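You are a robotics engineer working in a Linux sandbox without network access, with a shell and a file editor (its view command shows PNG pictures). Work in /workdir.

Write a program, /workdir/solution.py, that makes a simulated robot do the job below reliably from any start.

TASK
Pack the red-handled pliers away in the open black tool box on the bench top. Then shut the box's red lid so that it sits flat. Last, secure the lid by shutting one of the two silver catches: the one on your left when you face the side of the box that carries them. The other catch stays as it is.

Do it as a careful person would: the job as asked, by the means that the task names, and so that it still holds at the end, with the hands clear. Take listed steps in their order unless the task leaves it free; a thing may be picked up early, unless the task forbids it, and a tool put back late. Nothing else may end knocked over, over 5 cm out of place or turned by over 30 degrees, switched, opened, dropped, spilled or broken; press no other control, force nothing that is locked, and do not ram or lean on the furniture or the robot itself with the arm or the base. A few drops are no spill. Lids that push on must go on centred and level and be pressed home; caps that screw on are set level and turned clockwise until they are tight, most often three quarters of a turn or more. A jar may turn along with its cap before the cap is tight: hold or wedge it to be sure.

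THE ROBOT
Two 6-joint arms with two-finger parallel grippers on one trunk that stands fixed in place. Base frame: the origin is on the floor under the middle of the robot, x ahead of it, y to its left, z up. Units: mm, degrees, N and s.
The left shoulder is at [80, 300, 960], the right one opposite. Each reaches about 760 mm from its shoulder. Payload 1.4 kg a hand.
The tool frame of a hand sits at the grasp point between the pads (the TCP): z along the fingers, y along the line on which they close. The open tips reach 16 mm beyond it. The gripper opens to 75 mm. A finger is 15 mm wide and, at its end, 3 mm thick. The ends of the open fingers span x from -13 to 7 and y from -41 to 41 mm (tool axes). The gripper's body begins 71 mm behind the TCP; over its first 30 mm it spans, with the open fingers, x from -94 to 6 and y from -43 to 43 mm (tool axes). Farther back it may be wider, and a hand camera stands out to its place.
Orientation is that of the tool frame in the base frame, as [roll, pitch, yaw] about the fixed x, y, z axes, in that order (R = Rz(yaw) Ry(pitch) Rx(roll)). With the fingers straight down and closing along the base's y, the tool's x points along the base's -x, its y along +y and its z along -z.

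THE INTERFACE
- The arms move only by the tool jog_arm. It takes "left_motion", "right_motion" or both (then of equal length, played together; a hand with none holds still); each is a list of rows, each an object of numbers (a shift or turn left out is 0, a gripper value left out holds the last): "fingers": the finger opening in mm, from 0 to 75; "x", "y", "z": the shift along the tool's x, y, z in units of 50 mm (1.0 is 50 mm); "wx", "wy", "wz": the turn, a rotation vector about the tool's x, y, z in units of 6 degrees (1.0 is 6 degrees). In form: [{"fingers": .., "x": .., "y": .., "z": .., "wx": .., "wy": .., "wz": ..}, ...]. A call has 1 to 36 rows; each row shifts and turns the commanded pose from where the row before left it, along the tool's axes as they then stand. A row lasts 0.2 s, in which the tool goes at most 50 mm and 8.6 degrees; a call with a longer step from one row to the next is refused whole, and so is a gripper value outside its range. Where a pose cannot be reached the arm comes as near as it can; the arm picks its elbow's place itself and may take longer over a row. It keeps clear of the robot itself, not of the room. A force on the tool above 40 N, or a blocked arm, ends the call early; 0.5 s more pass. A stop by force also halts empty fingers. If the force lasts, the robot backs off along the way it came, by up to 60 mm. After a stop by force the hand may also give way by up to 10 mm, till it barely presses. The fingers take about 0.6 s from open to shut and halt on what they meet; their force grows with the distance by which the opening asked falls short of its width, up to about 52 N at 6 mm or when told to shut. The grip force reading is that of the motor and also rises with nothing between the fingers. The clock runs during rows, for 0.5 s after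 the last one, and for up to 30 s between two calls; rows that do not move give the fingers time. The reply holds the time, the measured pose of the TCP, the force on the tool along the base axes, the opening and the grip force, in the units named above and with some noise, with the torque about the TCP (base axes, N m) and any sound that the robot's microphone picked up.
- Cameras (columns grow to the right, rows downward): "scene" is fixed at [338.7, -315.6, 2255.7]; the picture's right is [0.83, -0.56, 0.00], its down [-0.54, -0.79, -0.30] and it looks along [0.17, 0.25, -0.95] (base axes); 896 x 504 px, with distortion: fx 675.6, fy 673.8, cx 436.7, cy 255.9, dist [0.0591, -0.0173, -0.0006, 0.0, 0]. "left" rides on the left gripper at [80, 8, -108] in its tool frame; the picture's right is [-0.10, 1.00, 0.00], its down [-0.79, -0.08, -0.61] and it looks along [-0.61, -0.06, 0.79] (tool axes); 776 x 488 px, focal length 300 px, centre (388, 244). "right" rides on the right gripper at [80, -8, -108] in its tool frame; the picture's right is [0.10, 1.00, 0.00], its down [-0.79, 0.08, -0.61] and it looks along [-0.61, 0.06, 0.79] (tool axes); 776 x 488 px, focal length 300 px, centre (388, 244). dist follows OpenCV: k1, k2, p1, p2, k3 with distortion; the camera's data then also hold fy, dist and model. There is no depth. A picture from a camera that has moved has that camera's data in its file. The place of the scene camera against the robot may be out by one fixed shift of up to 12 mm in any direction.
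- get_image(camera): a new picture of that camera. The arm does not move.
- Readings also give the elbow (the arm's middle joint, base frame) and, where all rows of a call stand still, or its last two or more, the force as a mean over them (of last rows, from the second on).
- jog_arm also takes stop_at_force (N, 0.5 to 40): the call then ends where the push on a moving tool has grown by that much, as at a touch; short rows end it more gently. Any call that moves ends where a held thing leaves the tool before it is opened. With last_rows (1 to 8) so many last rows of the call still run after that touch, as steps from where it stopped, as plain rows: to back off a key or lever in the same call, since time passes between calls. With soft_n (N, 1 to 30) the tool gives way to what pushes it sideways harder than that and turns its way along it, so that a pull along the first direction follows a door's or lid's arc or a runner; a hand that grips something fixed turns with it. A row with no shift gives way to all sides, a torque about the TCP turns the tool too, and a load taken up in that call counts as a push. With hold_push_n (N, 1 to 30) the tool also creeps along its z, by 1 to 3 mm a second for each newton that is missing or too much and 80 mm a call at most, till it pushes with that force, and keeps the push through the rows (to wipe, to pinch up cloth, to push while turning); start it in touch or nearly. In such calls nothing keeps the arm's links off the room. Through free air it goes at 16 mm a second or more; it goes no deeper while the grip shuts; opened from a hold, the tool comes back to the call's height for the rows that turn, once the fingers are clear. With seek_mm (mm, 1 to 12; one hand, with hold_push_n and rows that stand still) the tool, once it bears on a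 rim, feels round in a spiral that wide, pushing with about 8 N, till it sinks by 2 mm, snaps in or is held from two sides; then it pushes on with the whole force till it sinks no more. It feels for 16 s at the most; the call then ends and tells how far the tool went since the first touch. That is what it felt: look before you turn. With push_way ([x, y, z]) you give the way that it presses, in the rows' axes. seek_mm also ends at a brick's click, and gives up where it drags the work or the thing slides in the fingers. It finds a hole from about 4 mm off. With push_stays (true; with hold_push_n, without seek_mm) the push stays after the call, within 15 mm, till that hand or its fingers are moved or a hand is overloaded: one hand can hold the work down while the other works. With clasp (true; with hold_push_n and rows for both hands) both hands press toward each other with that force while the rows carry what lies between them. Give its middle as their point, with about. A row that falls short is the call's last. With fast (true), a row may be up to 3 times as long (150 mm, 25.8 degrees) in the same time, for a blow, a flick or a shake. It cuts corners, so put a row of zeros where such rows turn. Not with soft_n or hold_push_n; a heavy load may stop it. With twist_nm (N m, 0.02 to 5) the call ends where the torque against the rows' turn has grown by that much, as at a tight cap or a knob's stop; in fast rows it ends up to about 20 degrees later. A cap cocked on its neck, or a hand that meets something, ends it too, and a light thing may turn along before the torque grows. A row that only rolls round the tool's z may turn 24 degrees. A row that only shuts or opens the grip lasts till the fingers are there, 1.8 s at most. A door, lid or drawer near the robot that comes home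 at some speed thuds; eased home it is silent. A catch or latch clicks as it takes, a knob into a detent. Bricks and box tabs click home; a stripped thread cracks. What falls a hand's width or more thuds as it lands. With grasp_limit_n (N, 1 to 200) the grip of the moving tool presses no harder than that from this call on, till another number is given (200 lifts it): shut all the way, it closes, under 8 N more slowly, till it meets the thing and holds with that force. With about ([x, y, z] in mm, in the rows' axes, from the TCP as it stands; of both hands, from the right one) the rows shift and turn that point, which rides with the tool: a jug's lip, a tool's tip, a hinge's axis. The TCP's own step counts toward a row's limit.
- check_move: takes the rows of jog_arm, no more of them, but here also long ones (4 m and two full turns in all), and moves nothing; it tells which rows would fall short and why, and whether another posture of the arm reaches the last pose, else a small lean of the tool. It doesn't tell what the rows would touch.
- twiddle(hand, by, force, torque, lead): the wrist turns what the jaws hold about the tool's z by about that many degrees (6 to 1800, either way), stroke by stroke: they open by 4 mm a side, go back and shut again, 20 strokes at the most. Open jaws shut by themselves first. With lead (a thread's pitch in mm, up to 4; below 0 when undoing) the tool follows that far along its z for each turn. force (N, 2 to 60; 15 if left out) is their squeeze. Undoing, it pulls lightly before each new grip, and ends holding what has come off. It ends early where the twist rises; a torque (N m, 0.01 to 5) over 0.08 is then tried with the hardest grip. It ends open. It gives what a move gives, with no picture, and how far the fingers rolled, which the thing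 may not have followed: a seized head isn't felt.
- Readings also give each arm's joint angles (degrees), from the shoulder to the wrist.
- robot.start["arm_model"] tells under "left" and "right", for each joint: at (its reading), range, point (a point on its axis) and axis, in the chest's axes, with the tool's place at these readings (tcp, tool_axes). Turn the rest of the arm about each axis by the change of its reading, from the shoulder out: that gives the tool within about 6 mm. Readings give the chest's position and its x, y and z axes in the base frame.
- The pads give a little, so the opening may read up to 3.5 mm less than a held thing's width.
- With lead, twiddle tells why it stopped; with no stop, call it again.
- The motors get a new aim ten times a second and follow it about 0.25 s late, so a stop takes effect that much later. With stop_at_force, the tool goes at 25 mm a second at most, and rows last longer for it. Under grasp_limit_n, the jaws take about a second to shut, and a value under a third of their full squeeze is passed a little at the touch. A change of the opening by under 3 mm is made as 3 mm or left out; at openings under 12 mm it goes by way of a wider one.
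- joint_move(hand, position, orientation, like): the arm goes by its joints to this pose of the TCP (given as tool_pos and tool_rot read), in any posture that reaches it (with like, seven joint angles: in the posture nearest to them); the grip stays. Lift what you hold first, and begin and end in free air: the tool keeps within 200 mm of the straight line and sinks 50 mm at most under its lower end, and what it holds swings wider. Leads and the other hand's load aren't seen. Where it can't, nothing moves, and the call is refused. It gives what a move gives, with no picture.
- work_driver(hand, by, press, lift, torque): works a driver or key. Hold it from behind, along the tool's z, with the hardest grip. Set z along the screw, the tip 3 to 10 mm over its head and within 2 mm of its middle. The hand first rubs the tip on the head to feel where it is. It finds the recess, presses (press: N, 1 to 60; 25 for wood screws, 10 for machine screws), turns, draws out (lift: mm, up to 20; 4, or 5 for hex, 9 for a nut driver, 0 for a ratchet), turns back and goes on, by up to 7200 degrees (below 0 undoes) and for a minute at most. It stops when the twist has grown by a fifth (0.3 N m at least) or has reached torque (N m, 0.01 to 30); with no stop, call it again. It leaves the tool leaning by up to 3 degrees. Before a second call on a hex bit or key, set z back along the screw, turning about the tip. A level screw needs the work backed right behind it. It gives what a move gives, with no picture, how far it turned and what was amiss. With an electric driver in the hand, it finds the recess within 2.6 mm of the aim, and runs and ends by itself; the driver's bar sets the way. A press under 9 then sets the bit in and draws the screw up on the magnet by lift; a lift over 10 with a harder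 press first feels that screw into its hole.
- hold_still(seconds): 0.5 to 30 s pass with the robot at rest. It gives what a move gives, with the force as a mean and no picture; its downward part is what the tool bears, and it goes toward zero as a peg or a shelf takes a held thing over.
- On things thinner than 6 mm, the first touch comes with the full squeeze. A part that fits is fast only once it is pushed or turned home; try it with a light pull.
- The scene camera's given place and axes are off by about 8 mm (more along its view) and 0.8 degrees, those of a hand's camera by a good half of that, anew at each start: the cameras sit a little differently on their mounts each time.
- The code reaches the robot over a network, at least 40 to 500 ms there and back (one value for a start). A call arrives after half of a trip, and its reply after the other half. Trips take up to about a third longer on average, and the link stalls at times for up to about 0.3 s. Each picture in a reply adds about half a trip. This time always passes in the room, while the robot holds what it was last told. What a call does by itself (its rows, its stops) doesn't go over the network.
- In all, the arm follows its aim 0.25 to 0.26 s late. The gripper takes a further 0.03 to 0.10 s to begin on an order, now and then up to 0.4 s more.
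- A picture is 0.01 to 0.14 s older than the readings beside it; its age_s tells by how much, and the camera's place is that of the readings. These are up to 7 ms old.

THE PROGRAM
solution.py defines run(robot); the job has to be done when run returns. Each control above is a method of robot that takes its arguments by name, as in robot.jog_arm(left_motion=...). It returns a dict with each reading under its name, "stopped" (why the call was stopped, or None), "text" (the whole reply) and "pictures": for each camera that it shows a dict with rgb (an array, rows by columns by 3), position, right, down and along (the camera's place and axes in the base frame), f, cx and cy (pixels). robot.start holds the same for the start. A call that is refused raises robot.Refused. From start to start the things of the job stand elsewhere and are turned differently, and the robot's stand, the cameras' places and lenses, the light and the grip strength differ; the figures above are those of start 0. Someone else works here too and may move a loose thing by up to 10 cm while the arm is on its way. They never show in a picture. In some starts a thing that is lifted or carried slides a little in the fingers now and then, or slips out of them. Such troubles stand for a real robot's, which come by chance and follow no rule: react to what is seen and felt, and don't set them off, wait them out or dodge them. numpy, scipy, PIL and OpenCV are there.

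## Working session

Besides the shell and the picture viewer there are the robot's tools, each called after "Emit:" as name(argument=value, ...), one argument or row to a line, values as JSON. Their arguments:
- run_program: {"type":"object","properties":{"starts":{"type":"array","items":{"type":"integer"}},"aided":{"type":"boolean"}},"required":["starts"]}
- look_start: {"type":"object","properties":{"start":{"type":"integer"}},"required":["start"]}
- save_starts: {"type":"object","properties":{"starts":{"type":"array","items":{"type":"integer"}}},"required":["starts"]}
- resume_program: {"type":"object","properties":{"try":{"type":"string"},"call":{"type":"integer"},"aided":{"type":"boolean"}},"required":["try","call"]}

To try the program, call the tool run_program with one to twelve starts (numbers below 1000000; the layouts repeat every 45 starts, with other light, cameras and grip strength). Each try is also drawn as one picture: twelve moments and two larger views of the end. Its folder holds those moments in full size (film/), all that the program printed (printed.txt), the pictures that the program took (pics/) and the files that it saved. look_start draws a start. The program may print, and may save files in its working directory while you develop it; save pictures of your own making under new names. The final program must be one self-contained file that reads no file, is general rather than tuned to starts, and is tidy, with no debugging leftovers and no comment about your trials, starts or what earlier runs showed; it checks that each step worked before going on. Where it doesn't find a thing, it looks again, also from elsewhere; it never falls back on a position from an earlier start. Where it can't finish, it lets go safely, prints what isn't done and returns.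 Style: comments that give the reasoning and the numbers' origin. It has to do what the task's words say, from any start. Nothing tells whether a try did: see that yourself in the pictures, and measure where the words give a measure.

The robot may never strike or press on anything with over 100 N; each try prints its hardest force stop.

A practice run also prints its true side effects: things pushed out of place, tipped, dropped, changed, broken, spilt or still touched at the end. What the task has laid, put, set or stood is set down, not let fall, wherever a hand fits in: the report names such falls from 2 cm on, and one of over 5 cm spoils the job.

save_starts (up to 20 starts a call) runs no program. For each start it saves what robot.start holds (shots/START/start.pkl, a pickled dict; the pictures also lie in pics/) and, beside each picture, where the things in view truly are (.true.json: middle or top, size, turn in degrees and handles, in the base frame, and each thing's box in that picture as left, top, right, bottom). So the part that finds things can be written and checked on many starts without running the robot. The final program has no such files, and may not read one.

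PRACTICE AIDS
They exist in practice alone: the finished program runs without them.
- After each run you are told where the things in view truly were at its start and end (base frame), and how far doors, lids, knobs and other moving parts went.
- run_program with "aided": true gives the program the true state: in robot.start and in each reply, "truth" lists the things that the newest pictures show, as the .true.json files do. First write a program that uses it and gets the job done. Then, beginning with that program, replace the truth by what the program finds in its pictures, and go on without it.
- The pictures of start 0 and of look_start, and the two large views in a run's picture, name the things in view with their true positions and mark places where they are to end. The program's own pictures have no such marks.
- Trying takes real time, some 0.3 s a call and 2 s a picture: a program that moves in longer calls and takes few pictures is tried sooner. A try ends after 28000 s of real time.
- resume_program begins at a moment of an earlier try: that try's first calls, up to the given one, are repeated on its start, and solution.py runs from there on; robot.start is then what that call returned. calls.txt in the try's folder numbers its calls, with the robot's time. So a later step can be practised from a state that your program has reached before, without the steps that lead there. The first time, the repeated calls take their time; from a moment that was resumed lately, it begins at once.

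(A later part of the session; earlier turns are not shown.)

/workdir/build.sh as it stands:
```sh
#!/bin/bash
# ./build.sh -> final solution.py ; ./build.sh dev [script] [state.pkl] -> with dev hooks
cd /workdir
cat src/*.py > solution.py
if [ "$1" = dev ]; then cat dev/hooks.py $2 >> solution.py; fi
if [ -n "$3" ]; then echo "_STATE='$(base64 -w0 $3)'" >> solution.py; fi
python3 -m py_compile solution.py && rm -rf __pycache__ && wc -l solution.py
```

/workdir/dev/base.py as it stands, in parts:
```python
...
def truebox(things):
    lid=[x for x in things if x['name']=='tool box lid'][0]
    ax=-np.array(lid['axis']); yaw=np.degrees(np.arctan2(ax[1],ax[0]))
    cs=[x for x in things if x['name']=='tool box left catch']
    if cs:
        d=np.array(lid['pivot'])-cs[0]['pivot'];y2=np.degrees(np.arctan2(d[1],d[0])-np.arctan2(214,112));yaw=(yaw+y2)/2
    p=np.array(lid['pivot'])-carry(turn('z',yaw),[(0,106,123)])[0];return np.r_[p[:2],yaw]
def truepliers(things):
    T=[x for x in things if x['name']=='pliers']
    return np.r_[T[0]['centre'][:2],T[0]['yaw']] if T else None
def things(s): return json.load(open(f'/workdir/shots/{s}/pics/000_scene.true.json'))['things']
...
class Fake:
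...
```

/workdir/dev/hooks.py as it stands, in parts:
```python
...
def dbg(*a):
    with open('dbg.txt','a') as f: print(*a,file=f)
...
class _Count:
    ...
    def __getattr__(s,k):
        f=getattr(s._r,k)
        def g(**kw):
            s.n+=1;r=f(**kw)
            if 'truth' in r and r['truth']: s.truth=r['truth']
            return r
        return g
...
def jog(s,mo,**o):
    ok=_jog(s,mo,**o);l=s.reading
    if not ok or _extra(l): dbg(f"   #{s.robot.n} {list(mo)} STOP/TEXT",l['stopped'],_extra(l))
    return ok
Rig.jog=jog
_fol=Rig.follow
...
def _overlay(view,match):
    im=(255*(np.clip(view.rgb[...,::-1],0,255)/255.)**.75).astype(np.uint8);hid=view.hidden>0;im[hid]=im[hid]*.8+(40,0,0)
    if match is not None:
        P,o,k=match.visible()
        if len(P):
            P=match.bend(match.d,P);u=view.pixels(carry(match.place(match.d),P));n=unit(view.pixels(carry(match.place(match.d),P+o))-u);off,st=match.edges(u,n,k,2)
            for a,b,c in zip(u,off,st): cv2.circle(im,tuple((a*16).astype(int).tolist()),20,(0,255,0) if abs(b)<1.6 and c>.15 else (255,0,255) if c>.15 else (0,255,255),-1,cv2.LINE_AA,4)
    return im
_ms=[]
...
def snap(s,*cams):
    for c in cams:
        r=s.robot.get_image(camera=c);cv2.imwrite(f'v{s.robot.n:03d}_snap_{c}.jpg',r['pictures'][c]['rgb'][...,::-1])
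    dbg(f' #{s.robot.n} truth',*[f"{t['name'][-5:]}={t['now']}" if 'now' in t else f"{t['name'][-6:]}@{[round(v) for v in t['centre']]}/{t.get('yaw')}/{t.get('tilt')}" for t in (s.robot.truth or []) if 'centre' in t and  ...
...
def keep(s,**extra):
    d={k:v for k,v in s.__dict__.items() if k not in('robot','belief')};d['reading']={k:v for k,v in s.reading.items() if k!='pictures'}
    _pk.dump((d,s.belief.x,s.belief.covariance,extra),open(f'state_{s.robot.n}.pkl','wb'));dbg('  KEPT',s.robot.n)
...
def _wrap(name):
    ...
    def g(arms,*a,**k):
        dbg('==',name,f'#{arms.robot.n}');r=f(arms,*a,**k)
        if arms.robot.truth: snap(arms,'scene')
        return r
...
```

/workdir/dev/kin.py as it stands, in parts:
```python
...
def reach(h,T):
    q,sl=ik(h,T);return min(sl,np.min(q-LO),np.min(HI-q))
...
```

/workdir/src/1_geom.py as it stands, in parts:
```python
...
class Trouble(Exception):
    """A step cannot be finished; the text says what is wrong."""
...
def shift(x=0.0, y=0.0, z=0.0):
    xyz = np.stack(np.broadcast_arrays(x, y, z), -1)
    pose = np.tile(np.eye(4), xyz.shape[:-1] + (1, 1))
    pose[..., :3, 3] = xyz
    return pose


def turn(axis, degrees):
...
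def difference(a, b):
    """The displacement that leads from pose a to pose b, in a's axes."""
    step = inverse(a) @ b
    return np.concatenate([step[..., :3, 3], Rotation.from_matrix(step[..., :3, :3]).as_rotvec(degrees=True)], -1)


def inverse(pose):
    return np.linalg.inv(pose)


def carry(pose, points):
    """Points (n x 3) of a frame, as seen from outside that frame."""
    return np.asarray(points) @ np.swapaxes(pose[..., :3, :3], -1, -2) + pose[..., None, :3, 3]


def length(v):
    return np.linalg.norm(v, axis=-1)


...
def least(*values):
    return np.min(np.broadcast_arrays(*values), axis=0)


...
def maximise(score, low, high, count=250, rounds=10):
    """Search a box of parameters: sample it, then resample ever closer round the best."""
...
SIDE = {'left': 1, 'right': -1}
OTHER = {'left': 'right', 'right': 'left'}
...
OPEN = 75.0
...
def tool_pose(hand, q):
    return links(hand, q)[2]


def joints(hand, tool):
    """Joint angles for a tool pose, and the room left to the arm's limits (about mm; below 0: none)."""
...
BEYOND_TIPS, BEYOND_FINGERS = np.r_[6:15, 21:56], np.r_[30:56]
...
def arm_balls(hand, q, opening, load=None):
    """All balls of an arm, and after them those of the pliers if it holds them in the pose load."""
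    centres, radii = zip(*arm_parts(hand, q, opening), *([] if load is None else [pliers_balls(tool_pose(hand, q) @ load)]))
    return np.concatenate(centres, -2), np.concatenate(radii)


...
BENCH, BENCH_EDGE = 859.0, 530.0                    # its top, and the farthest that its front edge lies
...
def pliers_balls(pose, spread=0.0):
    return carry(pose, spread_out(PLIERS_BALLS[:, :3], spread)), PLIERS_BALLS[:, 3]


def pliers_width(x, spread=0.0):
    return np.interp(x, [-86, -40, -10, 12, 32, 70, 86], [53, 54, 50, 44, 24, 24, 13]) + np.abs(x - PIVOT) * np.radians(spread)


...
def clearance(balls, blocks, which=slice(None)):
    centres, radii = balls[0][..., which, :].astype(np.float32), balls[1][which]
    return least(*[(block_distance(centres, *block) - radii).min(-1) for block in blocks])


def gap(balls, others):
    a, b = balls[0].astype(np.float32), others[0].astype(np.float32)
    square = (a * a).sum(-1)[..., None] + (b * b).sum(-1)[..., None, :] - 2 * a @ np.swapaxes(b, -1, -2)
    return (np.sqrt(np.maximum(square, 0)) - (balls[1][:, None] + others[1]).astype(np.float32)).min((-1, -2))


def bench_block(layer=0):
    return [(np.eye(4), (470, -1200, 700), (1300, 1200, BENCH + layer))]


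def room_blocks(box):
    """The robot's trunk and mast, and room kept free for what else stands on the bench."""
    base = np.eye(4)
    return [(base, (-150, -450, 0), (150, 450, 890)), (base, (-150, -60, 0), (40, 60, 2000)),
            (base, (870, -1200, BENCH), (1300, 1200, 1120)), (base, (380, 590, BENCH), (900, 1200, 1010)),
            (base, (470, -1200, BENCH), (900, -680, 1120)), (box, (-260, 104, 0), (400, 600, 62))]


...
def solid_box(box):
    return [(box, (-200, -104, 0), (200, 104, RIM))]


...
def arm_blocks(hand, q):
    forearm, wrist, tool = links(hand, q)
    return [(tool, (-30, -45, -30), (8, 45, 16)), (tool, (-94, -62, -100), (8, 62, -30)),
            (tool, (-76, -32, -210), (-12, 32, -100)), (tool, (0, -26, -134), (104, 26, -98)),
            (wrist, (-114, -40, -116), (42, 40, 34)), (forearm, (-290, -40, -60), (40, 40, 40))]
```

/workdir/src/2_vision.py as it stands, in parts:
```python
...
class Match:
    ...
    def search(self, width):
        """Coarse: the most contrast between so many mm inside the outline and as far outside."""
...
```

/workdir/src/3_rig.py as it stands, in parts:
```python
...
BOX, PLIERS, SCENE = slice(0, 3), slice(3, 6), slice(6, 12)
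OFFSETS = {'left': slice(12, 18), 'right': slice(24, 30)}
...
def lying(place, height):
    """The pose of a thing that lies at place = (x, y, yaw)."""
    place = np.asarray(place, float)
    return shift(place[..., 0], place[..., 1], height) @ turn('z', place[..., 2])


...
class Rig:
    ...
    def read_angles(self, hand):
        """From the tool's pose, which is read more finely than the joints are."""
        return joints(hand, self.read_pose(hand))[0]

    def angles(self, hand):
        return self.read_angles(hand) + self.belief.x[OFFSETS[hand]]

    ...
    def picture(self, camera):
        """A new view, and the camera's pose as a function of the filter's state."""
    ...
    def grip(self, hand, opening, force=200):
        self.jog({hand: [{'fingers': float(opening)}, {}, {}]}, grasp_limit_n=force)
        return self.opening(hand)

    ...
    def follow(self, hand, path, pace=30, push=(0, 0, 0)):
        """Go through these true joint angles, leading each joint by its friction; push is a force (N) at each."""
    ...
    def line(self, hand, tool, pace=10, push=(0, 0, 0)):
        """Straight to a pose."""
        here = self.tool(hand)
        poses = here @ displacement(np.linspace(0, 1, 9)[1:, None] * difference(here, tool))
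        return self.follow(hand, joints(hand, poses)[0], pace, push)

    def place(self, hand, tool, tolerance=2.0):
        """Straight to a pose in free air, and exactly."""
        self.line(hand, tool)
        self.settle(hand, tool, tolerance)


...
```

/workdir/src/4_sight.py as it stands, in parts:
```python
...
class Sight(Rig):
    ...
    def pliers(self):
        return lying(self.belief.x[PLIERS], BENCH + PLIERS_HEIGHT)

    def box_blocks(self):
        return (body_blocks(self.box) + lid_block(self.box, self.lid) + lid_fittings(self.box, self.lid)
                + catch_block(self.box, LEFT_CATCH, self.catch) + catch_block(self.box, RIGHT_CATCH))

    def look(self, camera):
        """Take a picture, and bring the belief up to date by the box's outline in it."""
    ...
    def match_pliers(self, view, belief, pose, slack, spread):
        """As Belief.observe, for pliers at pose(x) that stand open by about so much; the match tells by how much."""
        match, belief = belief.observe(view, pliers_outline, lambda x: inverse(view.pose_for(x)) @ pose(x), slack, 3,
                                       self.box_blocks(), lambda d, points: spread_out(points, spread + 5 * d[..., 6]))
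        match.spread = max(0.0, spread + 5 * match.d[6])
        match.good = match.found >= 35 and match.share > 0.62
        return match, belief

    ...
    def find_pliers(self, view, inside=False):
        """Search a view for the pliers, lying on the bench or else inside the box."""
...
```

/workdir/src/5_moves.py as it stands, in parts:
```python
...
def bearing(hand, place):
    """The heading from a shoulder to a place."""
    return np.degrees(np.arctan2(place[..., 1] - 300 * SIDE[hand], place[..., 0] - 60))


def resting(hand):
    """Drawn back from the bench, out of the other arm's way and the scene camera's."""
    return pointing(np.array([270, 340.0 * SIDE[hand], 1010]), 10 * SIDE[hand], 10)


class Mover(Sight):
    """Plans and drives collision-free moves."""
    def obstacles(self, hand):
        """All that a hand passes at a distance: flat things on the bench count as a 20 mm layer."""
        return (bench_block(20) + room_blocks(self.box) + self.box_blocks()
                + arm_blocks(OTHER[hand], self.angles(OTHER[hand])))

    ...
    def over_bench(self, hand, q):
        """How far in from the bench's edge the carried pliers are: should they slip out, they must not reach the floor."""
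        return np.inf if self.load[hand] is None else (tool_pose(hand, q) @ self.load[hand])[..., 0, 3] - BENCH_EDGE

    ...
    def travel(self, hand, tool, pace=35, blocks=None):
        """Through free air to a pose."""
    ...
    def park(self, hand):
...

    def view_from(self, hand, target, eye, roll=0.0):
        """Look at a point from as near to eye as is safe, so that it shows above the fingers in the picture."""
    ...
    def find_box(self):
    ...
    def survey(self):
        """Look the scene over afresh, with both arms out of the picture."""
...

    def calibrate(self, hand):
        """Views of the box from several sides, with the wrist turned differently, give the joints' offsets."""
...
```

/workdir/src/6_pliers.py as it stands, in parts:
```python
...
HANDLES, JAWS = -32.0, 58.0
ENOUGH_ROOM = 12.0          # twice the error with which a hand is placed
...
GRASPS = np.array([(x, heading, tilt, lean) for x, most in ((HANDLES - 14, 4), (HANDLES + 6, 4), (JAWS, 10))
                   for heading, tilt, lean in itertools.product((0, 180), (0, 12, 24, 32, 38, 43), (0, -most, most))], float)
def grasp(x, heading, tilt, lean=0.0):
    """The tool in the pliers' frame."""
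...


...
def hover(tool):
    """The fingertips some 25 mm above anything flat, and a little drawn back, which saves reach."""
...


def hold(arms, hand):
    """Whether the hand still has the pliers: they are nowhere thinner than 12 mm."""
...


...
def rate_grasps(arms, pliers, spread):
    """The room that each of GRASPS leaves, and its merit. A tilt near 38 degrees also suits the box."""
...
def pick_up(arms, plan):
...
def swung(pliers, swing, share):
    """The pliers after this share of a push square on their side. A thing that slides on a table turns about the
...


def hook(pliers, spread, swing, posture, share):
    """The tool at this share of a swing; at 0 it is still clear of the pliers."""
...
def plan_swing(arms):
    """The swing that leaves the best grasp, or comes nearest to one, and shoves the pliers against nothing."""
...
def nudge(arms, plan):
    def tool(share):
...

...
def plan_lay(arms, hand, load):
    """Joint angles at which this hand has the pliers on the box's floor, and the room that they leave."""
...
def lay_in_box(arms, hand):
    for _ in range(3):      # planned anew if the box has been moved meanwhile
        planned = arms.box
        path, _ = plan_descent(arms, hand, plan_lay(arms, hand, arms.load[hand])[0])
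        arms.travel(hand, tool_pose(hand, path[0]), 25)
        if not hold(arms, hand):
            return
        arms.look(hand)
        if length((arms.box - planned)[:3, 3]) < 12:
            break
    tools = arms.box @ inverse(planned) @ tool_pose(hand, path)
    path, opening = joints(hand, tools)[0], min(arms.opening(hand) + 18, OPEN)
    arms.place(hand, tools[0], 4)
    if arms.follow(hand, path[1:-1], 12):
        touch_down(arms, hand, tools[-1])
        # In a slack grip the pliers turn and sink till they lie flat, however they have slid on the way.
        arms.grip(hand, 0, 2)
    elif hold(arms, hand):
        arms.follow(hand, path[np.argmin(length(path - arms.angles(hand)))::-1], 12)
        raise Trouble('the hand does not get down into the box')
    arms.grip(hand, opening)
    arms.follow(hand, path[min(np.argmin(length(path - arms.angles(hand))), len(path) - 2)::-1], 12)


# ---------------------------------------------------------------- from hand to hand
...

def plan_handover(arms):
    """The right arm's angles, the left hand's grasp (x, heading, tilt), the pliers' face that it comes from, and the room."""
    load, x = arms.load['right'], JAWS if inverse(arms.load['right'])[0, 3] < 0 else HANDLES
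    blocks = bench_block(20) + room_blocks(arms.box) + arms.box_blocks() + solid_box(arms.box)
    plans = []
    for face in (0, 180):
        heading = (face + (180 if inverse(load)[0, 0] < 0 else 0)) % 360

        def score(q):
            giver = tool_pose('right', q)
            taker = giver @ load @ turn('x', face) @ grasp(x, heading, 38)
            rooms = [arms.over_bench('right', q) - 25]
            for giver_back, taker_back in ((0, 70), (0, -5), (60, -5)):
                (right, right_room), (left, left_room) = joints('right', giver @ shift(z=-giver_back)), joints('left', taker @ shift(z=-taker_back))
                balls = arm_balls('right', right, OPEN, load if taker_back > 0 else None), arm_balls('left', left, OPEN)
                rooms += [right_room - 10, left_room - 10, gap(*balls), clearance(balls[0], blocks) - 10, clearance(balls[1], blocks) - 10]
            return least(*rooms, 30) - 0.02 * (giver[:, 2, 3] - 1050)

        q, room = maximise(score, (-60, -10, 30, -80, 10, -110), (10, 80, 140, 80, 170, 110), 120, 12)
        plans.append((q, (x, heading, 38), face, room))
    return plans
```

```bash
cd /workdir && python3 - <<'EOF'
import re
s=open('src/6_pliers.py').read()
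i=s.index('def plan_handover(arms):')
s=s[:i]+'''def plan_handover(arms):
    """The room that it leaves, here and in the box; the right tool's pose; the face of the pliers that the left comes from, and its grasp."""
    load, held = arms.load['right'], inverse(arms.load['right'])
    blocks, plans = bench_block(20) + room_blocks(arms.box) + arms.box_blocks() + solid_box(arms.box), []
    for face in (0, 180):       # the hands meet in a V on the same face, or side by side on opposite faces
        taking = grasp(JAWS if held[0, 3] < 0 else HANDLES, face + 180 * (held[0, 0] < 0), 40) @ shift(z=4)

        def score(q):
            giver = tool_pose('right', q)
            taker, rooms = giver @ load @ turn('x', face) @ taking, [arms.over_bench('right', q) - 25]
            for giver_back, taker_back in ((0, 70), (0, 0), (60, 0)):
                right, right_room = joints('right', giver @ shift(z=-giver_back))
                left, left_room = joints('left', taker @ shift(z=-taker_back))
                balls = arm_balls('right', right, OPEN, load if taker_back else None), arm_balls('left', left, OPEN)
                rooms += [gap(*balls), least(right_room, left_room, clearance(balls[0], blocks), clearance(balls[1], blocks)) - 10]
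            return least(*rooms, 30) - 0.02 * (giver[:, 2, 3] - 1050)

        q, room = maximise(score, (-60, -10, 30, -80, 10, -110), (10, 80, 140, 80, 170, 110), 120, 12)
        plans.append((min(room - 4, plan_lay(arms, 'left', inverse(taking))[1]), tool_pose('right', q), face, taking))
    return max(plans, key=lambda plan: plan[0] - plan[2] / 90)


def see_load(arms):
    """The left camera measures how the pliers sit in the right hand, since they may have slid."""
    view, q = arms.picture('left'), arms.read_angles('right')
    match, belief = arms.match_pliers(view, arms.belief, lambda x: tool_pose('right', q + x[OFFSETS['right']]) @ arms.load['right'], (4, 5), 0.0)
    if match.good:
        arms.belief = belief
        arms.load['right'] = inverse(arms.tool('right')) @ view.pose_for(belief.x) @ match.place(match.d)


def hand_over(arms, giver, face, taking):
    def taker(back):
        return arms.tool('right') @ arms.load['right'] @ turn('x', face) @ taking @ shift(z=-back)

    arms.grip('left', OPEN)
    arms.travel('right', giver, 25)
    for _ in range(3):
        if not hold(arms, 'right'):
            return
        arms.travel('left', taker(70))
        see_load(arms)
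        arms.place('left', taker(35), 3)
        arms.line('left', taker(0), 8)
        if abs(arms.grip('left', 0) - pliers_width(taking[0, 3])) < 6:
            arms.load = {'left': inverse(taking), 'right': None}
            for hand in SIDE:       # the weight passes from one soft arm to the other
                arms.follow(hand, [arms.angles(hand)], 8)
            arms.grip('right', OPEN)
            arms.line('right', arms.tool('right') @ shift(z=-60))
            return arms.park('right')
        arms.grip('left', OPEN)
        arms.line('left', taker(70))
    raise Trouble('the left hand does not get hold of the pliers')


# ---------------------------------------------------------------- packing the pliers

def see_on_bench(arms):
    """Find the pliers with the right hand's camera: where they were, where the scene camera has them, or anywhere within reach."""
    def look_at(place):
        heading = np.radians(bearing('right', place))
        return arms.find_pliers(arms.view_from('right', place, place + (-130 * np.cos(heading), -130 * np.sin(heading), 240)))

    if arms.pliers_known and look_at(arms.pliers[:3, 3]):
        return True
    if arms.find_pliers(arms.survey()) and look_at(arms.pliers[:3, 3]):
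        return True
    return any(look_at(np.array([660, y, BENCH])) and look_at(arms.pliers[:3, 3]) for y in (-500, -300, -100))


def see_in_box(arms, hand):
    for eye in ((-200, -20, 360), (-120, -60, 400)):
        if arms.find_pliers(arms.view_from(hand, *carry(arms.box, [(-20, 0, 0), eye])), inside=True):
            return True
    return arms.find_pliers(arms.survey(), inside=True)


def pack_pliers(arms):
    for _ in range(14):
        arms.park('left')
        if not see_on_bench(arms):
            if see_in_box(arms, 'right'):       # they slipped out over the box
                return
            raise Trouble('the pliers were not found')
        room, merit = rate_grasps(arms, arms.pliers, arms.spread)
        swing = plan_swing(arms) if room.max() < ENOUGH_ROOM else None
        if swing:
            nudge(arms, swing)
        elif room.max() < 3:
            raise Trouble('the pliers lie where the hand cannot get at them')
        elif pick_up(arms, GRASPS[merit.argmax()]):
            room = plan_lay(arms, 'right', arms.load['right'])[1]
            if room < ENOUGH_ROOM:
                left_room, *handover = plan_handover(arms)
                if left_room > room + 2:
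                    hand_over(arms, *handover)
            for hand in SIDE:
                if arms.load[hand] is not None and lay_in_box(arms, hand) and see_in_box(arms, hand):
                    return
    raise Trouble('the pliers are not in the box')
'''
s=s.replace('''        if not hold(arms, hand):
            return
        arms.look(hand)''','''        if not hold(arms, hand):
            return False
        arms.look(hand)''')
s=s.replace('''len(path) - 2)::-1], 12)
''','''len(path) - 2)::-1], 12)
    return True
''')
open('src/6_pliers.py','w').write(s)
s=open('src/5_moves.py').read()
s=s.replace('''        return (bench_block(20) + room_blocks(self.box) + self.box_blocks()
                + arm_blocks(OTHER[hand], self.angles(OTHER[hand])))''','''        other, load = OTHER[hand], self.load[OTHER[hand]]
        return (bench_block(20) + room_blocks(self.box) + self.box_blocks() + arm_blocks(other, self.angles(other))
                + ([] if load is None else [(self.tool(other) @ load, (-88, -28, -8), (88, 28, 8))]))''')
open('src/5_moves.py','w').write(s)
EOF
cat > dev/t40.py <<'EOF'
# offline policy test: nudges -> grasp -> lay
exec(open('/workdir/dev/base.py').read())
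def mk(n,box=None,pl=None):
    m=Mover(Fake(n));th=things(n)
    m.belief.x[BOX]=truebox(th) if box is None else box;m.belief.x[PLIERS]=truepliers(th) if pl is None else pl;m.box_known=True
    for h in SIDE:
        T=resting(h);m.reading[h+'_tool_pos']=T[:3,3];m.reading[h+'_tool_rot']=Rotation.from_matrix(T[:3,:3]).as_euler('xyz',degrees=True)
    for t in th:
        if 'clamp' in t['name'] and 'centre' in t: m.clutter|=length(CELLS[...,:2]-t['centre'][:2])<44
    return m
def policy(m):
    out=[]
    for it in range(8):
        room,merit=rate_grasps(m,m.pliers,m.spread)
        sw=plan_swing(m) if room.max()<ENOUGH_ROOM else None
        if not sw: break
        a=swung(m.pliers,sw[0],1);m.belief.x[PLIERS]=(*a[:2,3],np.degrees(np.arctan2(a[1,0],a[0,0])))
        out.append(f'[{room.max():.0f}] sw{sw[0].astype(int).tolist()}{sw[1].astype(int).tolist()}')
    g=GRASPS[merit.argmax()];out.append(f'grasp{g.astype(int).tolist()} r={room[merit.argmax()]:.0f}')
    m.load['right']=inverse(grasp(*g[:3]));t=time.time();r=plan_lay(m,'right',m.load['right'])[1];t1=time.time()
    out.append(f'R={r:.0f}')
    if r<ENOUGH_ROOM:
        l,giver,face,taking=plan_handover(m);out.append(f'L={l:.0f} f{face} at{giver[:3,3].astype(int).tolist()} ({t1-t:.1f},{time.time()-t1:.1f}s)')
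    return ' '.join(out)
if __name__=='__main__':
  for n in map(int,sys.argv[1:]):
    m=mk(n);print(n,m.belief.x[BOX].astype(int),m.belief.x[PLIERS].astype(int),policy(m),flush=True)
EOF
(OMP_NUM_THREADS=1 python3 dev/t40.py $(seq 0 14) > /tmp/a.txt 2>&1 &  OMP_NUM_THREADS=1 python3 dev/t40.py $(seq 15 29) > /tmp/b.txt 2>&1; wait); cat /tmp/a.txt /tmp/b.txt
```

```text
0 [677 -30   4] [ 610 -237 -150] grasp[58, 180, 43, 10] r=15 R=24
1 [708 163   2] [684 -76   1] [5] sw[1, -22, 20][0, 48, 90] grasp[-46, 0, 38, 0] r=24 R=-12 L=23 f0 at[598, -206, 961] (0.1,0.9s)
2 [691 -43   9] [ 691 -287   -6] [-3] sw[1, -22, 40][35, 40, 90] grasp[-46, 0, 38, 0] r=28 R=22
3 [668 122 -11] [ 578 -325   29] grasp[-46, 0, 38, 0] r=28 R=1 L=24 f0 at[643, -203, 960] (0.1,0.9s)
4 [660 -19   0] [ 736 -249   96] [-502] sw[-1, -46, 95][0, 54, -90] grasp[-46, 0, 38, 0] r=26 R=23
5 [675  58 -18] [ 605 -219   60] grasp[-46, 0, 38, 0] r=28 R=6 L=23 f0 at[587, -259, 964] (0.1,0.9s)
6 [720  81  -5] [ 634 -146  -62] [-101] sw[1, 60, 95][0, 40, 0] grasp[58, 180, 38, 0] r=28 R=-0 L=21 f0 at[579, -257, 963] (0.1,0.9s)
7 [716  65  -9] [ 759 -294  150] grasp[58, 180, 43, -10] r=14 R=-1 L=21 f0 at[570, -270, 966] (0.1,0.9s)
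8 [696 152   1] [ 748 -181  -82] [-579] sw[1, 36, 95][0, 54, -90] grasp[58, 180, 38, 10] r=29 R=-4 L=23 f0 at[565, -214, 958] (0.1,0.9s)
9 [667  70   7] [ 591 -258 -106] grasp[-46, 180, 38, 4] r=28 R=21
10 [710 127   0] [ 708 -305  -65] [-229] sw[1, -66, 65][0, 40, -90] grasp[-46, 0, 38, 0] r=28 R=-5 L=23 f0 at[600, -242, 959] (0.1,0.9s)
11 [685  46   0] [ 594 -200  -58] [10] sw[1, -22, 20][0, 40, 90] grasp[58, 0, 38, 0] r=28 R=11 L=23 f180 at[659, -204, 1023] (0.1,0.9s)
12 [684 144   0] [ 640 -130  -17] grasp[-26, 0, 32, 4] r=23 R=-5 L=24 f180 at[580, -66, 1070] (0.1,0.9s)
13 [651 187  -1] [ 660 -186 -150] grasp[58, 180, 38, 0] r=28 R=-3 L=24 f0 at[601, -182, 958] (0.1,0.9s)
14 [723  64   1] [ 585 -245  -61] grasp[-26, 0, 38, 0] r=28 R=-1 L=20 f0 at[576, -270, 969] (0.1,0.9s)
15 [710  -2   0] [ 670 -211 -120] grasp[58, 180, 38, 10] r=23 R=18
16 [675 -14 -26] [ 578 -380   -1] grasp[-46, 0, 38, 0] r=28 R=19
17 [694 159 -17] [ 745 -241   46] [-99] sw[-1, -46, 65][0, 40, -90] grasp[-46, 0, 38, 0] r=28 R=-11 L=23 f0 at[596, -208, 957] (0.1,0.9s)
18 [680  65 -30] [ 685 -256  -80] [-273] sw[1, -46, 65][0, 40, 90] grasp[-46, 0, 38, 0] r=28 R=0 L=23 f0 at[628, -226, 959] (0.1,0.9s)
19 [682 130  21] [ 759 -187  122] [-390] sw[1, -22, 20][0, 48, -90] [-315] sw[1, -22, 20][0, 54, -90] [-256] sw[1, 8, 20][0, 54, -90] grasp[58, 180, 43, -10] r=-315 R=0 L=19 f180 at[566, -149, 1090] (0.1,0.9s)
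20 [690 -35  18] [ 660 -310   19] grasp[-46, 0, 38, 4] r=28 R=21
21 [680  99  21] [ 693 -345 -146] grasp[58, 180, 38, 0] r=28 R=12 L=16 f180 at[534, -151, 1171] (0.1,0.9s)
22 [707 193  17] [ 670 -185 -127] grasp[58, 180, 38, 0] r=28 R=-20 L=23 f0 at[565, -219, 957] (0.1,0.9s)
23 [678 -34  -3] [ 746 -262  169] grasp[58, 180, 38, -10] r=17 R=23
24 [684 -37   4] [ 737 -442   87] [-523] sw[-1, 60, 65][0, 54, -90] grasp[58, 180, 43, -10] r=14 R=24
25 [701  95  20] [ 584 -216  120] grasp[-46, 180, 38, -4] r=28 R=8 L=15 f180 at[642, -260, 1017] (0.1,0.8s)
26 [682   4 -16] [ 640 -294   38] grasp[-46, 0, 38, 0] r=28 R=19
27 [685 169  -8] [ 684 -181  -75] [-320] sw[1, -22, 65][0, 40, -90] grasp[-46, 0, 38, 0] r=28 R=-11 L=24 f0 at[619, -178, 957] (0.1,0.8s)
28 [713  10  13] [ 624 -259   47] grasp[-46, 0, 38, 0] r=28 R=12 L=4 f0 at[601, -221, 1025] (0.1,0.8s)
29 [705  46 -30] [ 671 -328   69] [-131] sw[-1, -46, 40][0, 40, 0] grasp[-46, 0, 38, 0] r=28 R=-1 L=22 f0 at[603, -200, 966] (0.1,0.9s)
```

```bash
cd /workdir && cat > dev/t41.py <<'EOF'
__name__='x';exec(open('/workdir/dev/t40.py').read())
m=mk(19);arms=m
blocks, rooms = room_blocks(arms.box) + arms.box_blocks(), []
tools = [hook(arms.pliers, arms.spread, SWINGS[:, None], POSTURES, share) for share in (0, 0.5, 1)]
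for tool in tools + [hover(tools[0])]:
    q, room = joints('right', tool)
    balls = arm_balls('right', q, 0)
    rooms += [room, clearance(balls, blocks), 8 + clearance(balls, bench_block(16), BEYOND_FINGERS)]
rooms=np.array(rooms);room=rooms.min(0)
after=swung(arms.pliers,SWINGS,1);mer=rate_grasps(arms,after,0*SWINGS[:,0])[1].max(-1)
for i,s in enumerate(SWINGS):
    j=room[i].argmax()
    if s[0]<0 or room[i,j]>0: print(s,POSTURES[j],round(room[i,j]),rooms[:,i,j].round(),'merit',round(mer[i]))
EOF
python3 dev/t41.py
```

```text
[ -1. -66.  20.] [ 0. 60. 90.] -108 [-108.   56.   -4.  -72.   56.   -4.  -44.   56.   -3.  -64.   58.   29.] merit -516
[ -1. -66.  40.] [ 0. 60. 90.] -108 [-108.   56.   -4.  -44.   56.   -3.   20.   61.   -3.  -64.   58.   29.] merit -562
[ -1. -66.  65.] [ 0. 60. 90.] -108 [-108.   56.   -4.   -5.   56.   -3.   84.   85.   -3.  -64.   58.   29.] merit -457
[ -1. -66.  95.] [ 0. 60. 90.] -108 [-108.   56.   -4.   47.   68.   -3.   86.   92.   -3.  -64.   58.   29.] merit -311
[ -1. -46.  20.] [ 0. 60. 90.] -75 [-75.  46.  -4. -40.  55.  -3. -11.  57.  -3. -32.  44.  30.] merit -514
[ -1. -46.  40.] [ 0. 60. 90.] -75 [-75.  46.  -4. -11.  57.  -3.  55.  69.  -3. -32.  44.  30.] merit -539
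[ -1. -46.  65.] [ 0. 60. 90.] -75 [-75.  46.  -4.  29.  64.  -3.  84.  73.  -3. -32.  44.  30.] merit -404
[ -1. -46.  95.] [ 0. 60. 90.] -75 [-75.  46.  -4.  83.  71.  -3.  86.  79.  -3. -32.  44.  30.] merit -213
[ -1. -22.  20.] [ 0. 60. 90.] -33 [-33.  29.  -3.   4.  37.  -3.  34.  41.  -3.  10.  26.  31.] merit -479
[ -1. -22.  40.] [ 0. 60. 90.] -33 [-33.  29.  -3.  34.  41.  -3.  83.  47.  -3.  10.  26.  31.] merit -500
[ -1. -22.  65.] [ 0. 60. 90.] -33 [-33.  29.  -3.  75.  45.  -3.  84.  54.  -3.  10.  26.  31.] merit -372
[ -1. -22.  95.] [ 0. 60. 90.] -33 [-33.  29.  -3.  83.  49.  -3.  86.  66.  -3.  10.  26.  31.] merit -184
[-1.  8. 20.] [  0.  60. -90.] -3 [12. 20. -3. 60. 20. -3. 83. 21. -3. 54. 11. 31.] merit -329
[-1.  8. 40.] [  0.  60. -90.] -3 [12. 20. -3. 83. 21. -3. 82. 25. -3. 54. 11. 31.] merit -264
[-1.  8. 65.] [  0.  60. -90.] -3 [12. 20. -3. 82. 23. -3. 81. 32. -3. 54. 11. 31.] merit -183
[-1.  8. 95.] [  0.  60. -90.] -3 [12. 20. -3. 82. 26. -3. 79. 43. -3. 54. 11. 31.] merit -86
[-1. 36. 20.] [ 35.  54. -90.] -2 [ 0. 40.  7. -1. 41.  7. -2. 41.  7. -2. 50. 43.] merit -218
[-1. 36. 40.] [  0.  60. -50.] -3 [ 30.  12.  -0. 125.  -3.  -0. 171.   1.  -0.  65.   4.  34.] merit -61
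[-1. 36. 65.] [  0.  60. -50.] -1 [ 30.  12.  -0. 165.  -1.  -0. 188.  14.  -0.  65.   4.  34.] merit 20
[-1. 36. 95.] [  0.  60. -50.] 0 [ 30.  12.  -0. 177.   4.  -0. 194.  45.  -0.  65.   4.  34.] merit 24
[-1. 60. 20.] [ 35.  60. -50.] 0 [ 15.  22.  -0.  63.  21.  -0. 103.  24.  -0.  35.  30.  34.] merit -212
[-1. 60. 40.] [ 35.  60. -50.] 0 [ 15.  22.  -0. 103.  24.  -0. 126.  31.  -0.  35.  30.  34.] merit -59
[-1. 60. 65.] [ 35.  60. -50.] 0 [ 15.  22.  -0. 127.  30.  -0. 122.  48.  -0.  35.  30.  34.] merit 9
[-1. 60. 95.] [ 35.  60. -50.] 0 [ 15.  22.  -0. 125.  35.  -0. 115.  80.  -0.  35.  30.  34.] merit 24
[  1. -66.  20.] [  0.  54. -90.] 7 [80. 97.  7. 68. 87.  7. 28. 78.  7. 80. 95. 43.] merit -284
[  1. -46.  20.] [  0.  54. -90.] 7 [80. 79.  7. 81. 78.  7. 65. 77.  7. 80. 79. 43.] merit -286
[  1. -22.  20.] [  0.  48. -90.] 17 [81. 59. 17. 67. 57. 17. 28. 56. 17. 81. 62. 54.] merit -320
[  1. -22.  40.] [  0.  54. -90.] 7 [80. 59.  7. 82. 55.  7. 27. 51.  7. 80. 61. 43.] merit -260
[ 1.  8. 20.] [  0.  48. -90.] 17 [82. 33. 17. 83. 27. 17. 69. 26. 17. 82. 38. 54.] merit -459
[ 1.  8. 40.] [  0.  54. -90.] 7 [81. 35.  7. 83. 25.  7. 69. 21.  7. 81. 38. 43.] merit -524
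[ 1. 36. 20.] [ 35.  54. -50.] 14 [115.  58.  14.  62.  48.  14.  27.  44.  14. 113.  68.  49.] merit -583
[ 1. 60. 20.] [ 0. 48. 50.] 16 [120.  54.  18.  53.  49.  18.  16.  40.  18. 133.  61.  55.] merit -590
[ 1. 60. 40.] [ 0. 54. 50.] 4 [179.  53.   4. 103.  46.   4.  25.  38.   4. 190.  58.  39.] merit -685
```

```bash
cd /workdir && sed -i 's/^POSTURES = .*/POSTURES = np.array(list(itertools.product((0, -25, 18, 35), (0, 25, 40, 48, 53, 57), (0, -45, 45, -65, 65, -90, 90))), float)/' src/6_pliers.py && python3 dev/t41.py | grep -v "^\[  1" | tail -12; cat > dev/t42.py <<'EOF'
__name__='x';exec(open('/workdir/dev/t40.py').read())
rng=np.random.default_rng(int(sys.argv[1]));N=int(sys.argv[2])
for i in range(N):
    n=int(rng.integers(30));th=things(n);box=truebox(th)+rng.normal(size=3)*(8,15,4)
    while 1:
        # as the layouts: beside the catches
        pl=np.array([rng.uniform(578,762),rng.uniform(-445,-70),rng.uniform(-180,180)])
        m=mk(n,box,pl);m.clutter[:]=False;c=pliers_balls(m.pliers)
        d=(inverse(m.box)@m.pliers)[1,3]
        if clearance(c,solid_box(m.box))>35 and -470<d<-215: break
    print(n,m.belief.x[BOX].astype(int),m.belief.x[PLIERS].astype(int),policy(m),flush=True)
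EOF
python3 - <<'EOF'
exec(open('/workdir/dev/base.py').read())
for n in range(30):
    th=things(n);b=lying(truebox(th),BENCH);p=lying(truepliers(th),BENCH+8);r=(inverse(b)@p)[:2,3]
    print(n,r.round(),round(float(clearance(pliers_balls(p),solid_box(b)))),round(float(np.hypot(p[0,3]-80,p[1,3]+300))),end=' | ')
EOF
(OMP_NUM_THREADS=1 python3 dev/t42.py 1 70 > /tmp/a.txt 2>&1 &  OMP_NUM_THREADS=1 python3 dev/t42.py 2 70 > /tmp/b.txt 2>&1; wait); cat /tmp/a.txt /tmp/b.txt > /tmp/c.txt; python3 - <<'EOF'
import re
bad=0;L=open('/tmp/c.txt').read().strip().split('\n')
for l in L:
    r=int(re.search(r' r=(-?\d+)',l).group(1));R=int(re.search(r'R=(-?\d+)',l).group(1));m=re.search(r'L=(-?\d+)',l);lay=max(R,int(m.group(1)) if m else -99)
    if r<10 or lay<9 or l.count('sw[')>1: print(l[:200])
print(len(L))
EOF
```

```text
[-1. 60. 40.] [ 35.  57. -65.] 8 [21. 27.  8. 79. 27.  8. 77. 32.  8. 39. 31. 43.] merit -59
[-1. 60. 65.] [ 35.  57. -65.] 8 [21. 27.  8. 77. 29.  8. 73. 47.  8. 39. 31. 43.] merit 9
[-1. 60. 95.] [ 35.  57. -65.] 8 [21. 27.  8. 76. 35.  8. 65. 78.  8. 39. 31. 43.] merit 24
[ 1.  8. 20.] [ 18.  48. -65.] 22 [110.  56.  22.  73.  48.  22.  36.  46.  22. 110.  63.  59.] merit -459
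[ 1.  8. 40.] [ 18.  48. -90.] 17 [35. 55. 17. 38. 50. 17. 24. 47. 17. 34. 64. 54.] merit -524
[ 1.  8. 65.] [  0.  57. -90.] 2 [80. 37.  2. 83. 23.  2.  7. 18.  2. 81. 39. 37.] merit -606
[ 1. 36. 20.] [ 18.  48. -65.] 18 [112.  32.  22.  76.  21.  22.  39.  18.  22. 111.  39.  59.] merit -583
[ 1. 36. 40.] [ 18.  48. -90.] 17 [36. 28. 17. 39. 21. 17. 23. 22. 17. 36. 38. 54.] merit -724
[ 1. 36. 65.] [ 18.  57. -90.] 2 [42. 32.  2. 45. 22.  2. 30. 27.  2. 42. 42. 37.] merit -763
[ 1. 60. 20.] [ 35.  48. -65.] 22 [63. 33. 22. 58. 27. 22. 22. 25. 22. 61. 46. 59.] merit -590
[ 1. 60. 40.] [ 0. 53. 65.] 14 [159.  55.  14. 115.  31.  14.  37.  17.  14. 159.  54.  50.] merit -685
[ 1. 60. 65.] [ 18.  57. -65.] 8 [117.  20.   8. 120.   8.   8.  10.  11.   8. 117.  26.  43.] merit -641
0 [ -82. -201.] 37 534 | 1 [ -34. -238.] 105 644 | 2 [ -42. -240.] 88 611 | 3 [   2. -456.] 293 499 | 4 [  76. -230.] 40 658 | 5 [  19. -286.] 97 531 | 6 [ -62. -235.] 47 575 | 7 [ 100. -348.] 208 679 | 8 [  43. -334.] 141 679 | 9 [-118. -316.] 124 513 | 10 [  -2. -432.] 240 628 | 11 [ -91. -246.] 57 524 | 12 [ -47. -274.] 119 585 | 13 [  19. -373.] 203 591 | 14 [-147. -305.] 114 508 | 15 [ -40. -209.] 19 597 | 16 [  74. -371.] 226 504 | 17 [ 169. -367.] 185 668 | 18 [ 168. -274.] 90 607 | 19 [ -46. -323.] 135 688 | 20 [-114. -251.] 120 580 | 21 [-148. -419.] 271 615 | 22 [-150. -350.] 176 601 | 23 [  83. -222.] 94 667 | 24 [  20. -407.] 218 672 | 25 [-219. -251.] 69 511 | 26 [  46. -298.] 122 560 | 27 [  48. -347.] 154 616 | 28 [-152. -240.] 85 546 | 29 [ 161. -340.] 151 592 | 13 [648 196  -1] [758 -84  80] [-530] sw[1, -66, 20][0, 48, -65] [-633] sw[1, -66, 20][18, 48, -90] [-737] sw[1, -66, 20][18, 53, -90] grasp[58, 180, 12, -10] r=-788 R=-16 L=24 f180 at[564, -54, 1068]
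24 [686 -28   5] [ 581 -336  101] grasp[58, 180, 0, -10] r=34 R=1 L=-6 f180 at[497, -63, 1255] (0.1,1.0s)
21 [685  97  15] [ 754 -178   85] [-516] sw[1, 60, 20][0, 57, 65] [-482] sw[-1, -66, 95][18, 53, -90] grasp[-46, 0, 43, 0] r=15 R=10 L=21 f0 at[616, -205, 1001] (0.1,0.9s)
22 [716 174  21] [ 755 -128    6] [-33] sw[1, -22, 20][0, 48, 90] [-29] sw[-1, -66, 20][0, 40, -45] [-31] sw[1, -22, 20][0, 48, 90] [-28] sw[-1, -66, 20][0, 40, -45] [-30] sw[1, -22, 20][0, 48, 90] [-
140
```

```bash
cd /workdir && cat > src/8_run.py <<'EOF'


# ---------------------------------------------------------------- the job

def get_ready(arms):
    arms.find_box()
    for hand in SIDE:
        arms.park(OTHER[hand])
        arms.calibrate(hand)


def stand_clear(arms):
    for hand in SIDE:
        try:
            arms.park(hand)
        except (Trouble, arms.robot.Refused) as trouble:
            print('The %s hand is not drawn back: %s' % (hand, trouble))


def run(robot):
    arms = Mover(robot)
    steps = [(pack_pliers, 'packing the pliers'), (shut_lid, 'shutting the lid'), (shut_catch, 'shutting the left catch')]
    try:
        get_ready(arms)
        while steps:
            steps[0][0](arms)
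            steps.pop(0)
    except (Trouble, robot.Refused) as trouble:
        print('Not done: %s. Reason: %s.' % (', '.join(name for _, name in steps), trouble))
    stand_clear(arms)
EOF
python3 - <<'EOF'
s=open('/workdir/dev/hooks.py').read()
s=s.replace("""        f=getattr(s._r,k)
""","""        f=getattr(s._r,k)
        if k=='Refused': return f
""")
s=s.replace("""        dbg('==',name,f'#{arms.robot.n}');r=f(arms,*a,**k)""","""        if name in('pick_up','nudge','hand_over','lay_in_box','take_lid'): keep(arms)
        dbg('==',name,f'#{arms.robot.n}',*[x if np.ndim(x)<2 else '' for x in (a if name!='nudge' else a[0])]);r=f(arms,*a,**k)""")
s+='''
_sl=see_load
def see_load(arms):
    _ms.clear();L=arms.load['right'];_sl(arms);m=_ms[-1][0];dbg(f' #{arms.robot.n} see_load',m.good,int(m.found),m.seen,'moved',difference(L,arms.load['right']),'pliers at',(arms.tool('right')@arms.load['right'])[:3,3])
    cv2.imwrite(f'v{arms.robot.n:03d}_load.jpg',_overlay(m.view,m))
    if arms.robot.truth: snap(arms,'scene')
see_load.__name__='see_load'
for _n in ('plan_lay','plan_descent'):
    def _w(f=globals()[_n],n=_n):
        def g(*a):
            r=f(*a);dbg('  ',n,a[1],round(float(r[1]),1));return r
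        return g
    globals()[_n]=_w()
'''
open('/workdir/dev/hooks.py','w').write(s)
s=open('/workdir/dev/sim.py').read()
s=s.replace("""    return o
Mover.grip""","""    if o==0:
        fr=inspect.stack()[1];L=fr.frame.f_locals
        if fr.function=='pick_up': return pliers_width(L['plan'][0])
        if fr.function=='hand_over': return pliers_width(L['taking'][0,3])
        if fr.function=='hold': return 24
    return o
def _fp(s,view,inside=False):
    if not s.pliers_known:
        t=[t for t in s.robot.start['truth'] if t['name']=='pliers'][0];s.belief.x[PLIERS]=(*t['centre'][:2],t['yaw'])
    s.pliers_known=True;return True
Mover.find_pliers=_fp
_pc=press_catch
def press_catch(a,p): _pc(a,p);a.clicked=True
def _fl(s,c): return True
Mover.grip""")
open('/workdir/dev/sim.py','w').write(s)
EOF
./build.sh dev && (OMP_NUM_THREADS=1 timeout 550 python3 dev/sim.py 0 1 2 3 4 5 6 2>&1 | tail -20); grep -v "look\|grip\|truth" /tmp/dry/dbg.txt | tail -70 | cut -c1-120 | sed 's/err.*//' | grep -v " to \["
```

```text
1679 solution.py
0 dry ok 11.8
1 dry ok 17.4
2 dry ok 15.2
3 dry ok 15.0
4 dry ok 15.7
5 dry ok 16.0
6 dry ok 16.7
  KEPT 19
== pick_up #19 [58.  0. 38.  0.]
   plan_lay right -1.1
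   plan_lay left 23.0
   plan_lay left 22.5
  KEPT 29
== hand_over #29  180 
 #34 see_load False 0 49 moved [0. 0. 0. 0. 0. 0.] pliers at [ 606.7 -236.5 1021.9]
  KEPT 44
== lay_in_box #44 left
   plan_lay left 22.5
   plan_descent left 24.6
  KEPT 57
== take_lid #57
== lower_lid #64 [-49.8  -0.   -0. ]
== shut_catch #72
== hold_box #72
== raise_catch #78 [77.4 72.7 68.7 79.1 90.4]
== press_catch #85 [77.4 72.7 68.7 79.1 90.4]
   #91 squeeze ('left', 12, array([-110.9,   89.1,  153.1])) ('right', 10, array([-108.4, -127.5,  148.9]))
   #92 squeeze ('left', 18, array([-110.9,   89.1,  153.1])) ('right', 16, array([-108.4, -127.5,  148.9]))
   #93 squeeze ('left', 30, array([-110.9,   89.1,  153.1])) ('right', 29, array([-108.4, -127.5,  148.9]))
```

Emit:
run_program(
  starts=[0,3,4],
  aided=true,
)

```text
start 0: the program ran to its end; ended at 306 s after 132 calls; force stops 0; side effects: none; picture: runs/033_start0/film.png
truly, at the start (base frame, mm): pliers middle [610.0, -237.0, 868.0], turned -150.0 degrees; tool box top [677.0, -31.0, 863.0], turned 4.0 degrees; tool box lid middle [665.0, 144.0, 1078.0], turned to 105.0 degrees (shut 0.0, open 105.0); tool box left catch middle [575.0, -181.0, 939.0], turned to 90.0 degrees (shut 0.0, open 90.0); rubber mallet middle [600.0, 500.0, 889.0], turned -80.0 degrees; oily hose clamp middle [630.0, -426.0, 866.0], turned 0.0 degrees; oily hose clamp middle [630.0, -556.0, 866.0], turned 0.0 degrees; tool box middle [677.0, -31.0, 921.0], turned 4.0 degrees; steel angle bracket middle [810.0, 283.0, 885.0], turned -70.0 degrees; tool box right catch middle [799.0, -166.0, 939.0], turned to 90.0 degrees (shut 0.0, open 90.0)
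truly, at the end (base frame, mm): tool box lid middle [676.0, -19.0, 1026.0], turned to -0.0 degrees (shut 0.0, open 105.0); tool box left catch middle [566.0, -138.0, 986.0], turned to 0.0 degrees (shut 0.0, open 90.0); rubber mallet middle [600.0, 500.0, 889.0], turned -80.0 degrees; oily hose clamp middle [630.0, -426.0, 866.0], turned 0.0 degrees; oily hose clamp middle [630.0, -556.0, 866.0], turned 0.0 degrees
truly, parts that move: tool box lid turns from 0 (shut) to 105 (open) degrees: 105 at the start, -0 to 105 on the way, -0 at the end; tool box left catch turns from 0 (shut) to 90 (open) degrees: 90 at the start, -0 to 90 on the way, 0 at the end; tool box right catch turns from 0 (shut) to 90 (open) degrees: 90 at the start, 90 to 90 on the way, 90 at the end; ultrasonic bath timer knob turns from 0 (shut) to 270 (open) degrees: 0 at the start, 0 to 0 on the way, 0 at the end

start 3: the program ran to its end; ended at 283 s after 115 calls; force stops 0; side effects: none; picture: runs/033_start3/film.png
truly, at the start (base frame, mm): pliers middle [578.0, -325.0, 868.0], turned 29.0 degrees; tool box top [668.0, 122.0, 863.0], turned -12.0 degrees; tool box lid middle [704.0, 294.0, 1078.0], turned to 105.0 degrees (shut 0.0, open 105.0); tool box left catch middle [529.0, 5.0, 939.0], turned to 90.0 degrees (shut 0.0, open 90.0); oily hose clamp middle [630.0, -476.0, 866.0], turned 0.0 degrees; rubber mallet middle [600.0, 450.0, 889.0], turned -80.0 degrees; oily hose clamp middle [630.0, -606.0, 866.0], turned 0.0 degrees; tool box middle [668.0, 122.0, 921.0], turned -12.0 degrees; tool box right catch middle [748.0, -41.0, 939.0], turned to 90.0 degrees (shut 0.0, open 90.0)
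truly, at the end (base frame, mm): tool box lid middle [667.0, 118.0, 1026.0], turned to -0.0 degrees (shut 0.0, open 105.0); tool box left catch middle [534.0, 27.0, 986.0], turned to 0.0 degrees (shut 0.0, open 90.0); rubber mallet middle [600.0, 450.0, 889.0], turned -80.0 degrees; oily hose clamp middle [630.0, -476.0, 866.0], turned 0.0 degrees
truly, parts that move: tool box lid turns from 0 (shut) to 105 (open) degrees: 105 at the start, -0 to 105 on the way, -0 at the end; tool box left catch turns from 0 (shut) to 90 (open) degrees: 90 at the start, -0 to 90 on the way, 0 at the end; tool box right catch turns from 0 (shut) to 90 (open) degrees: 90 at the start, 90 to 90 on the way, 90 at the end; vice screw bar turns from 0 (shut) to 200 (open) degrees: -0 at the start, -0 to -0 on the way, -0 at the end

start 4: the program ran to its end; ended at 314 s after 133 calls; force stops 0; side effects: none; picture: runs/033_start4/film.png
truly, at the start (base frame, mm): pliers middle [736.0, -249.0, 868.0], turned 96.0 degrees; tool box top [660.0, -19.0, 863.0], turned 0.0 degrees; tool box lid middle [660.0, 156.0, 1078.0], turned to 105.0 degrees (shut 0.0, open 105.0); tool box left catch middle [548.0, -162.0, 939.0], turned to 90.0 degrees (shut 0.0, open 90.0); rubber mallet middle [600.0, 300.0, 889.0], turned -80.0 degrees; vice screw bar middle [415.0, 650.0, 906.0], turned to -0.0 degrees (shut 0.0, open 200.0); vice jaw middle [490.0, 650.0, 930.0], slid to -0.0 (shut 0.0, open 80.0); tool box middle [660.0, -19.0, 921.0], turned 0.0 degrees; tool box right catch middle [772.0, -162.0, 939.0], turned to 90.0 degrees (shut 0.0, open 90.0); oily hose clamp middle [630.0, -626.0, 866.0], turned 0.0 degrees; steel angle bracket middle [810.0,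 301.0, 885.0], turned -70.0 degrees
truly, at the end (base frame, mm): tool box lid middle [665.0, -5.0, 1026.0], turned to -0.0 degrees (shut 0.0, open 105.0); tool box left catch middle [549.0, -117.0, 986.0], turned to 0.0 degrees (shut 0.0, open 90.0); vice screw bar middle [415.0, 650.0, 906.0], turned to -0.0 degrees (shut 0.0, open 200.0); rubber mallet middle [600.0, 300.0, 889.0], turned -80.0 degrees; vice jaw middle [490.0, 650.0, 930.0], slid to -0.0 (shut 0.0, open 80.0)
truly, parts that move: tool box lid turns from 0 (shut) to 105 (open) degrees: 105 at the start, -0 to 105 on the way, -0 at the end; tool box left catch turns from 0 (shut) to 90 (open) degrees: 90 at the start, -0 to 90 on the way, 0 at the end; vice screw bar turns from 0 (shut) to 200 (open) degrees: -0 at the start, -0 to -0 on the way, -0 at the end; vice jaw slides from 0 (shut) to 80 (open) mm: -0 at the start, -0 to -0 on the way, -0 at the end; tool box right catch turns from 0 (shut) to 90 (open) degrees: 90 at the start, 90 to 90 on the way, 90 at the end
```

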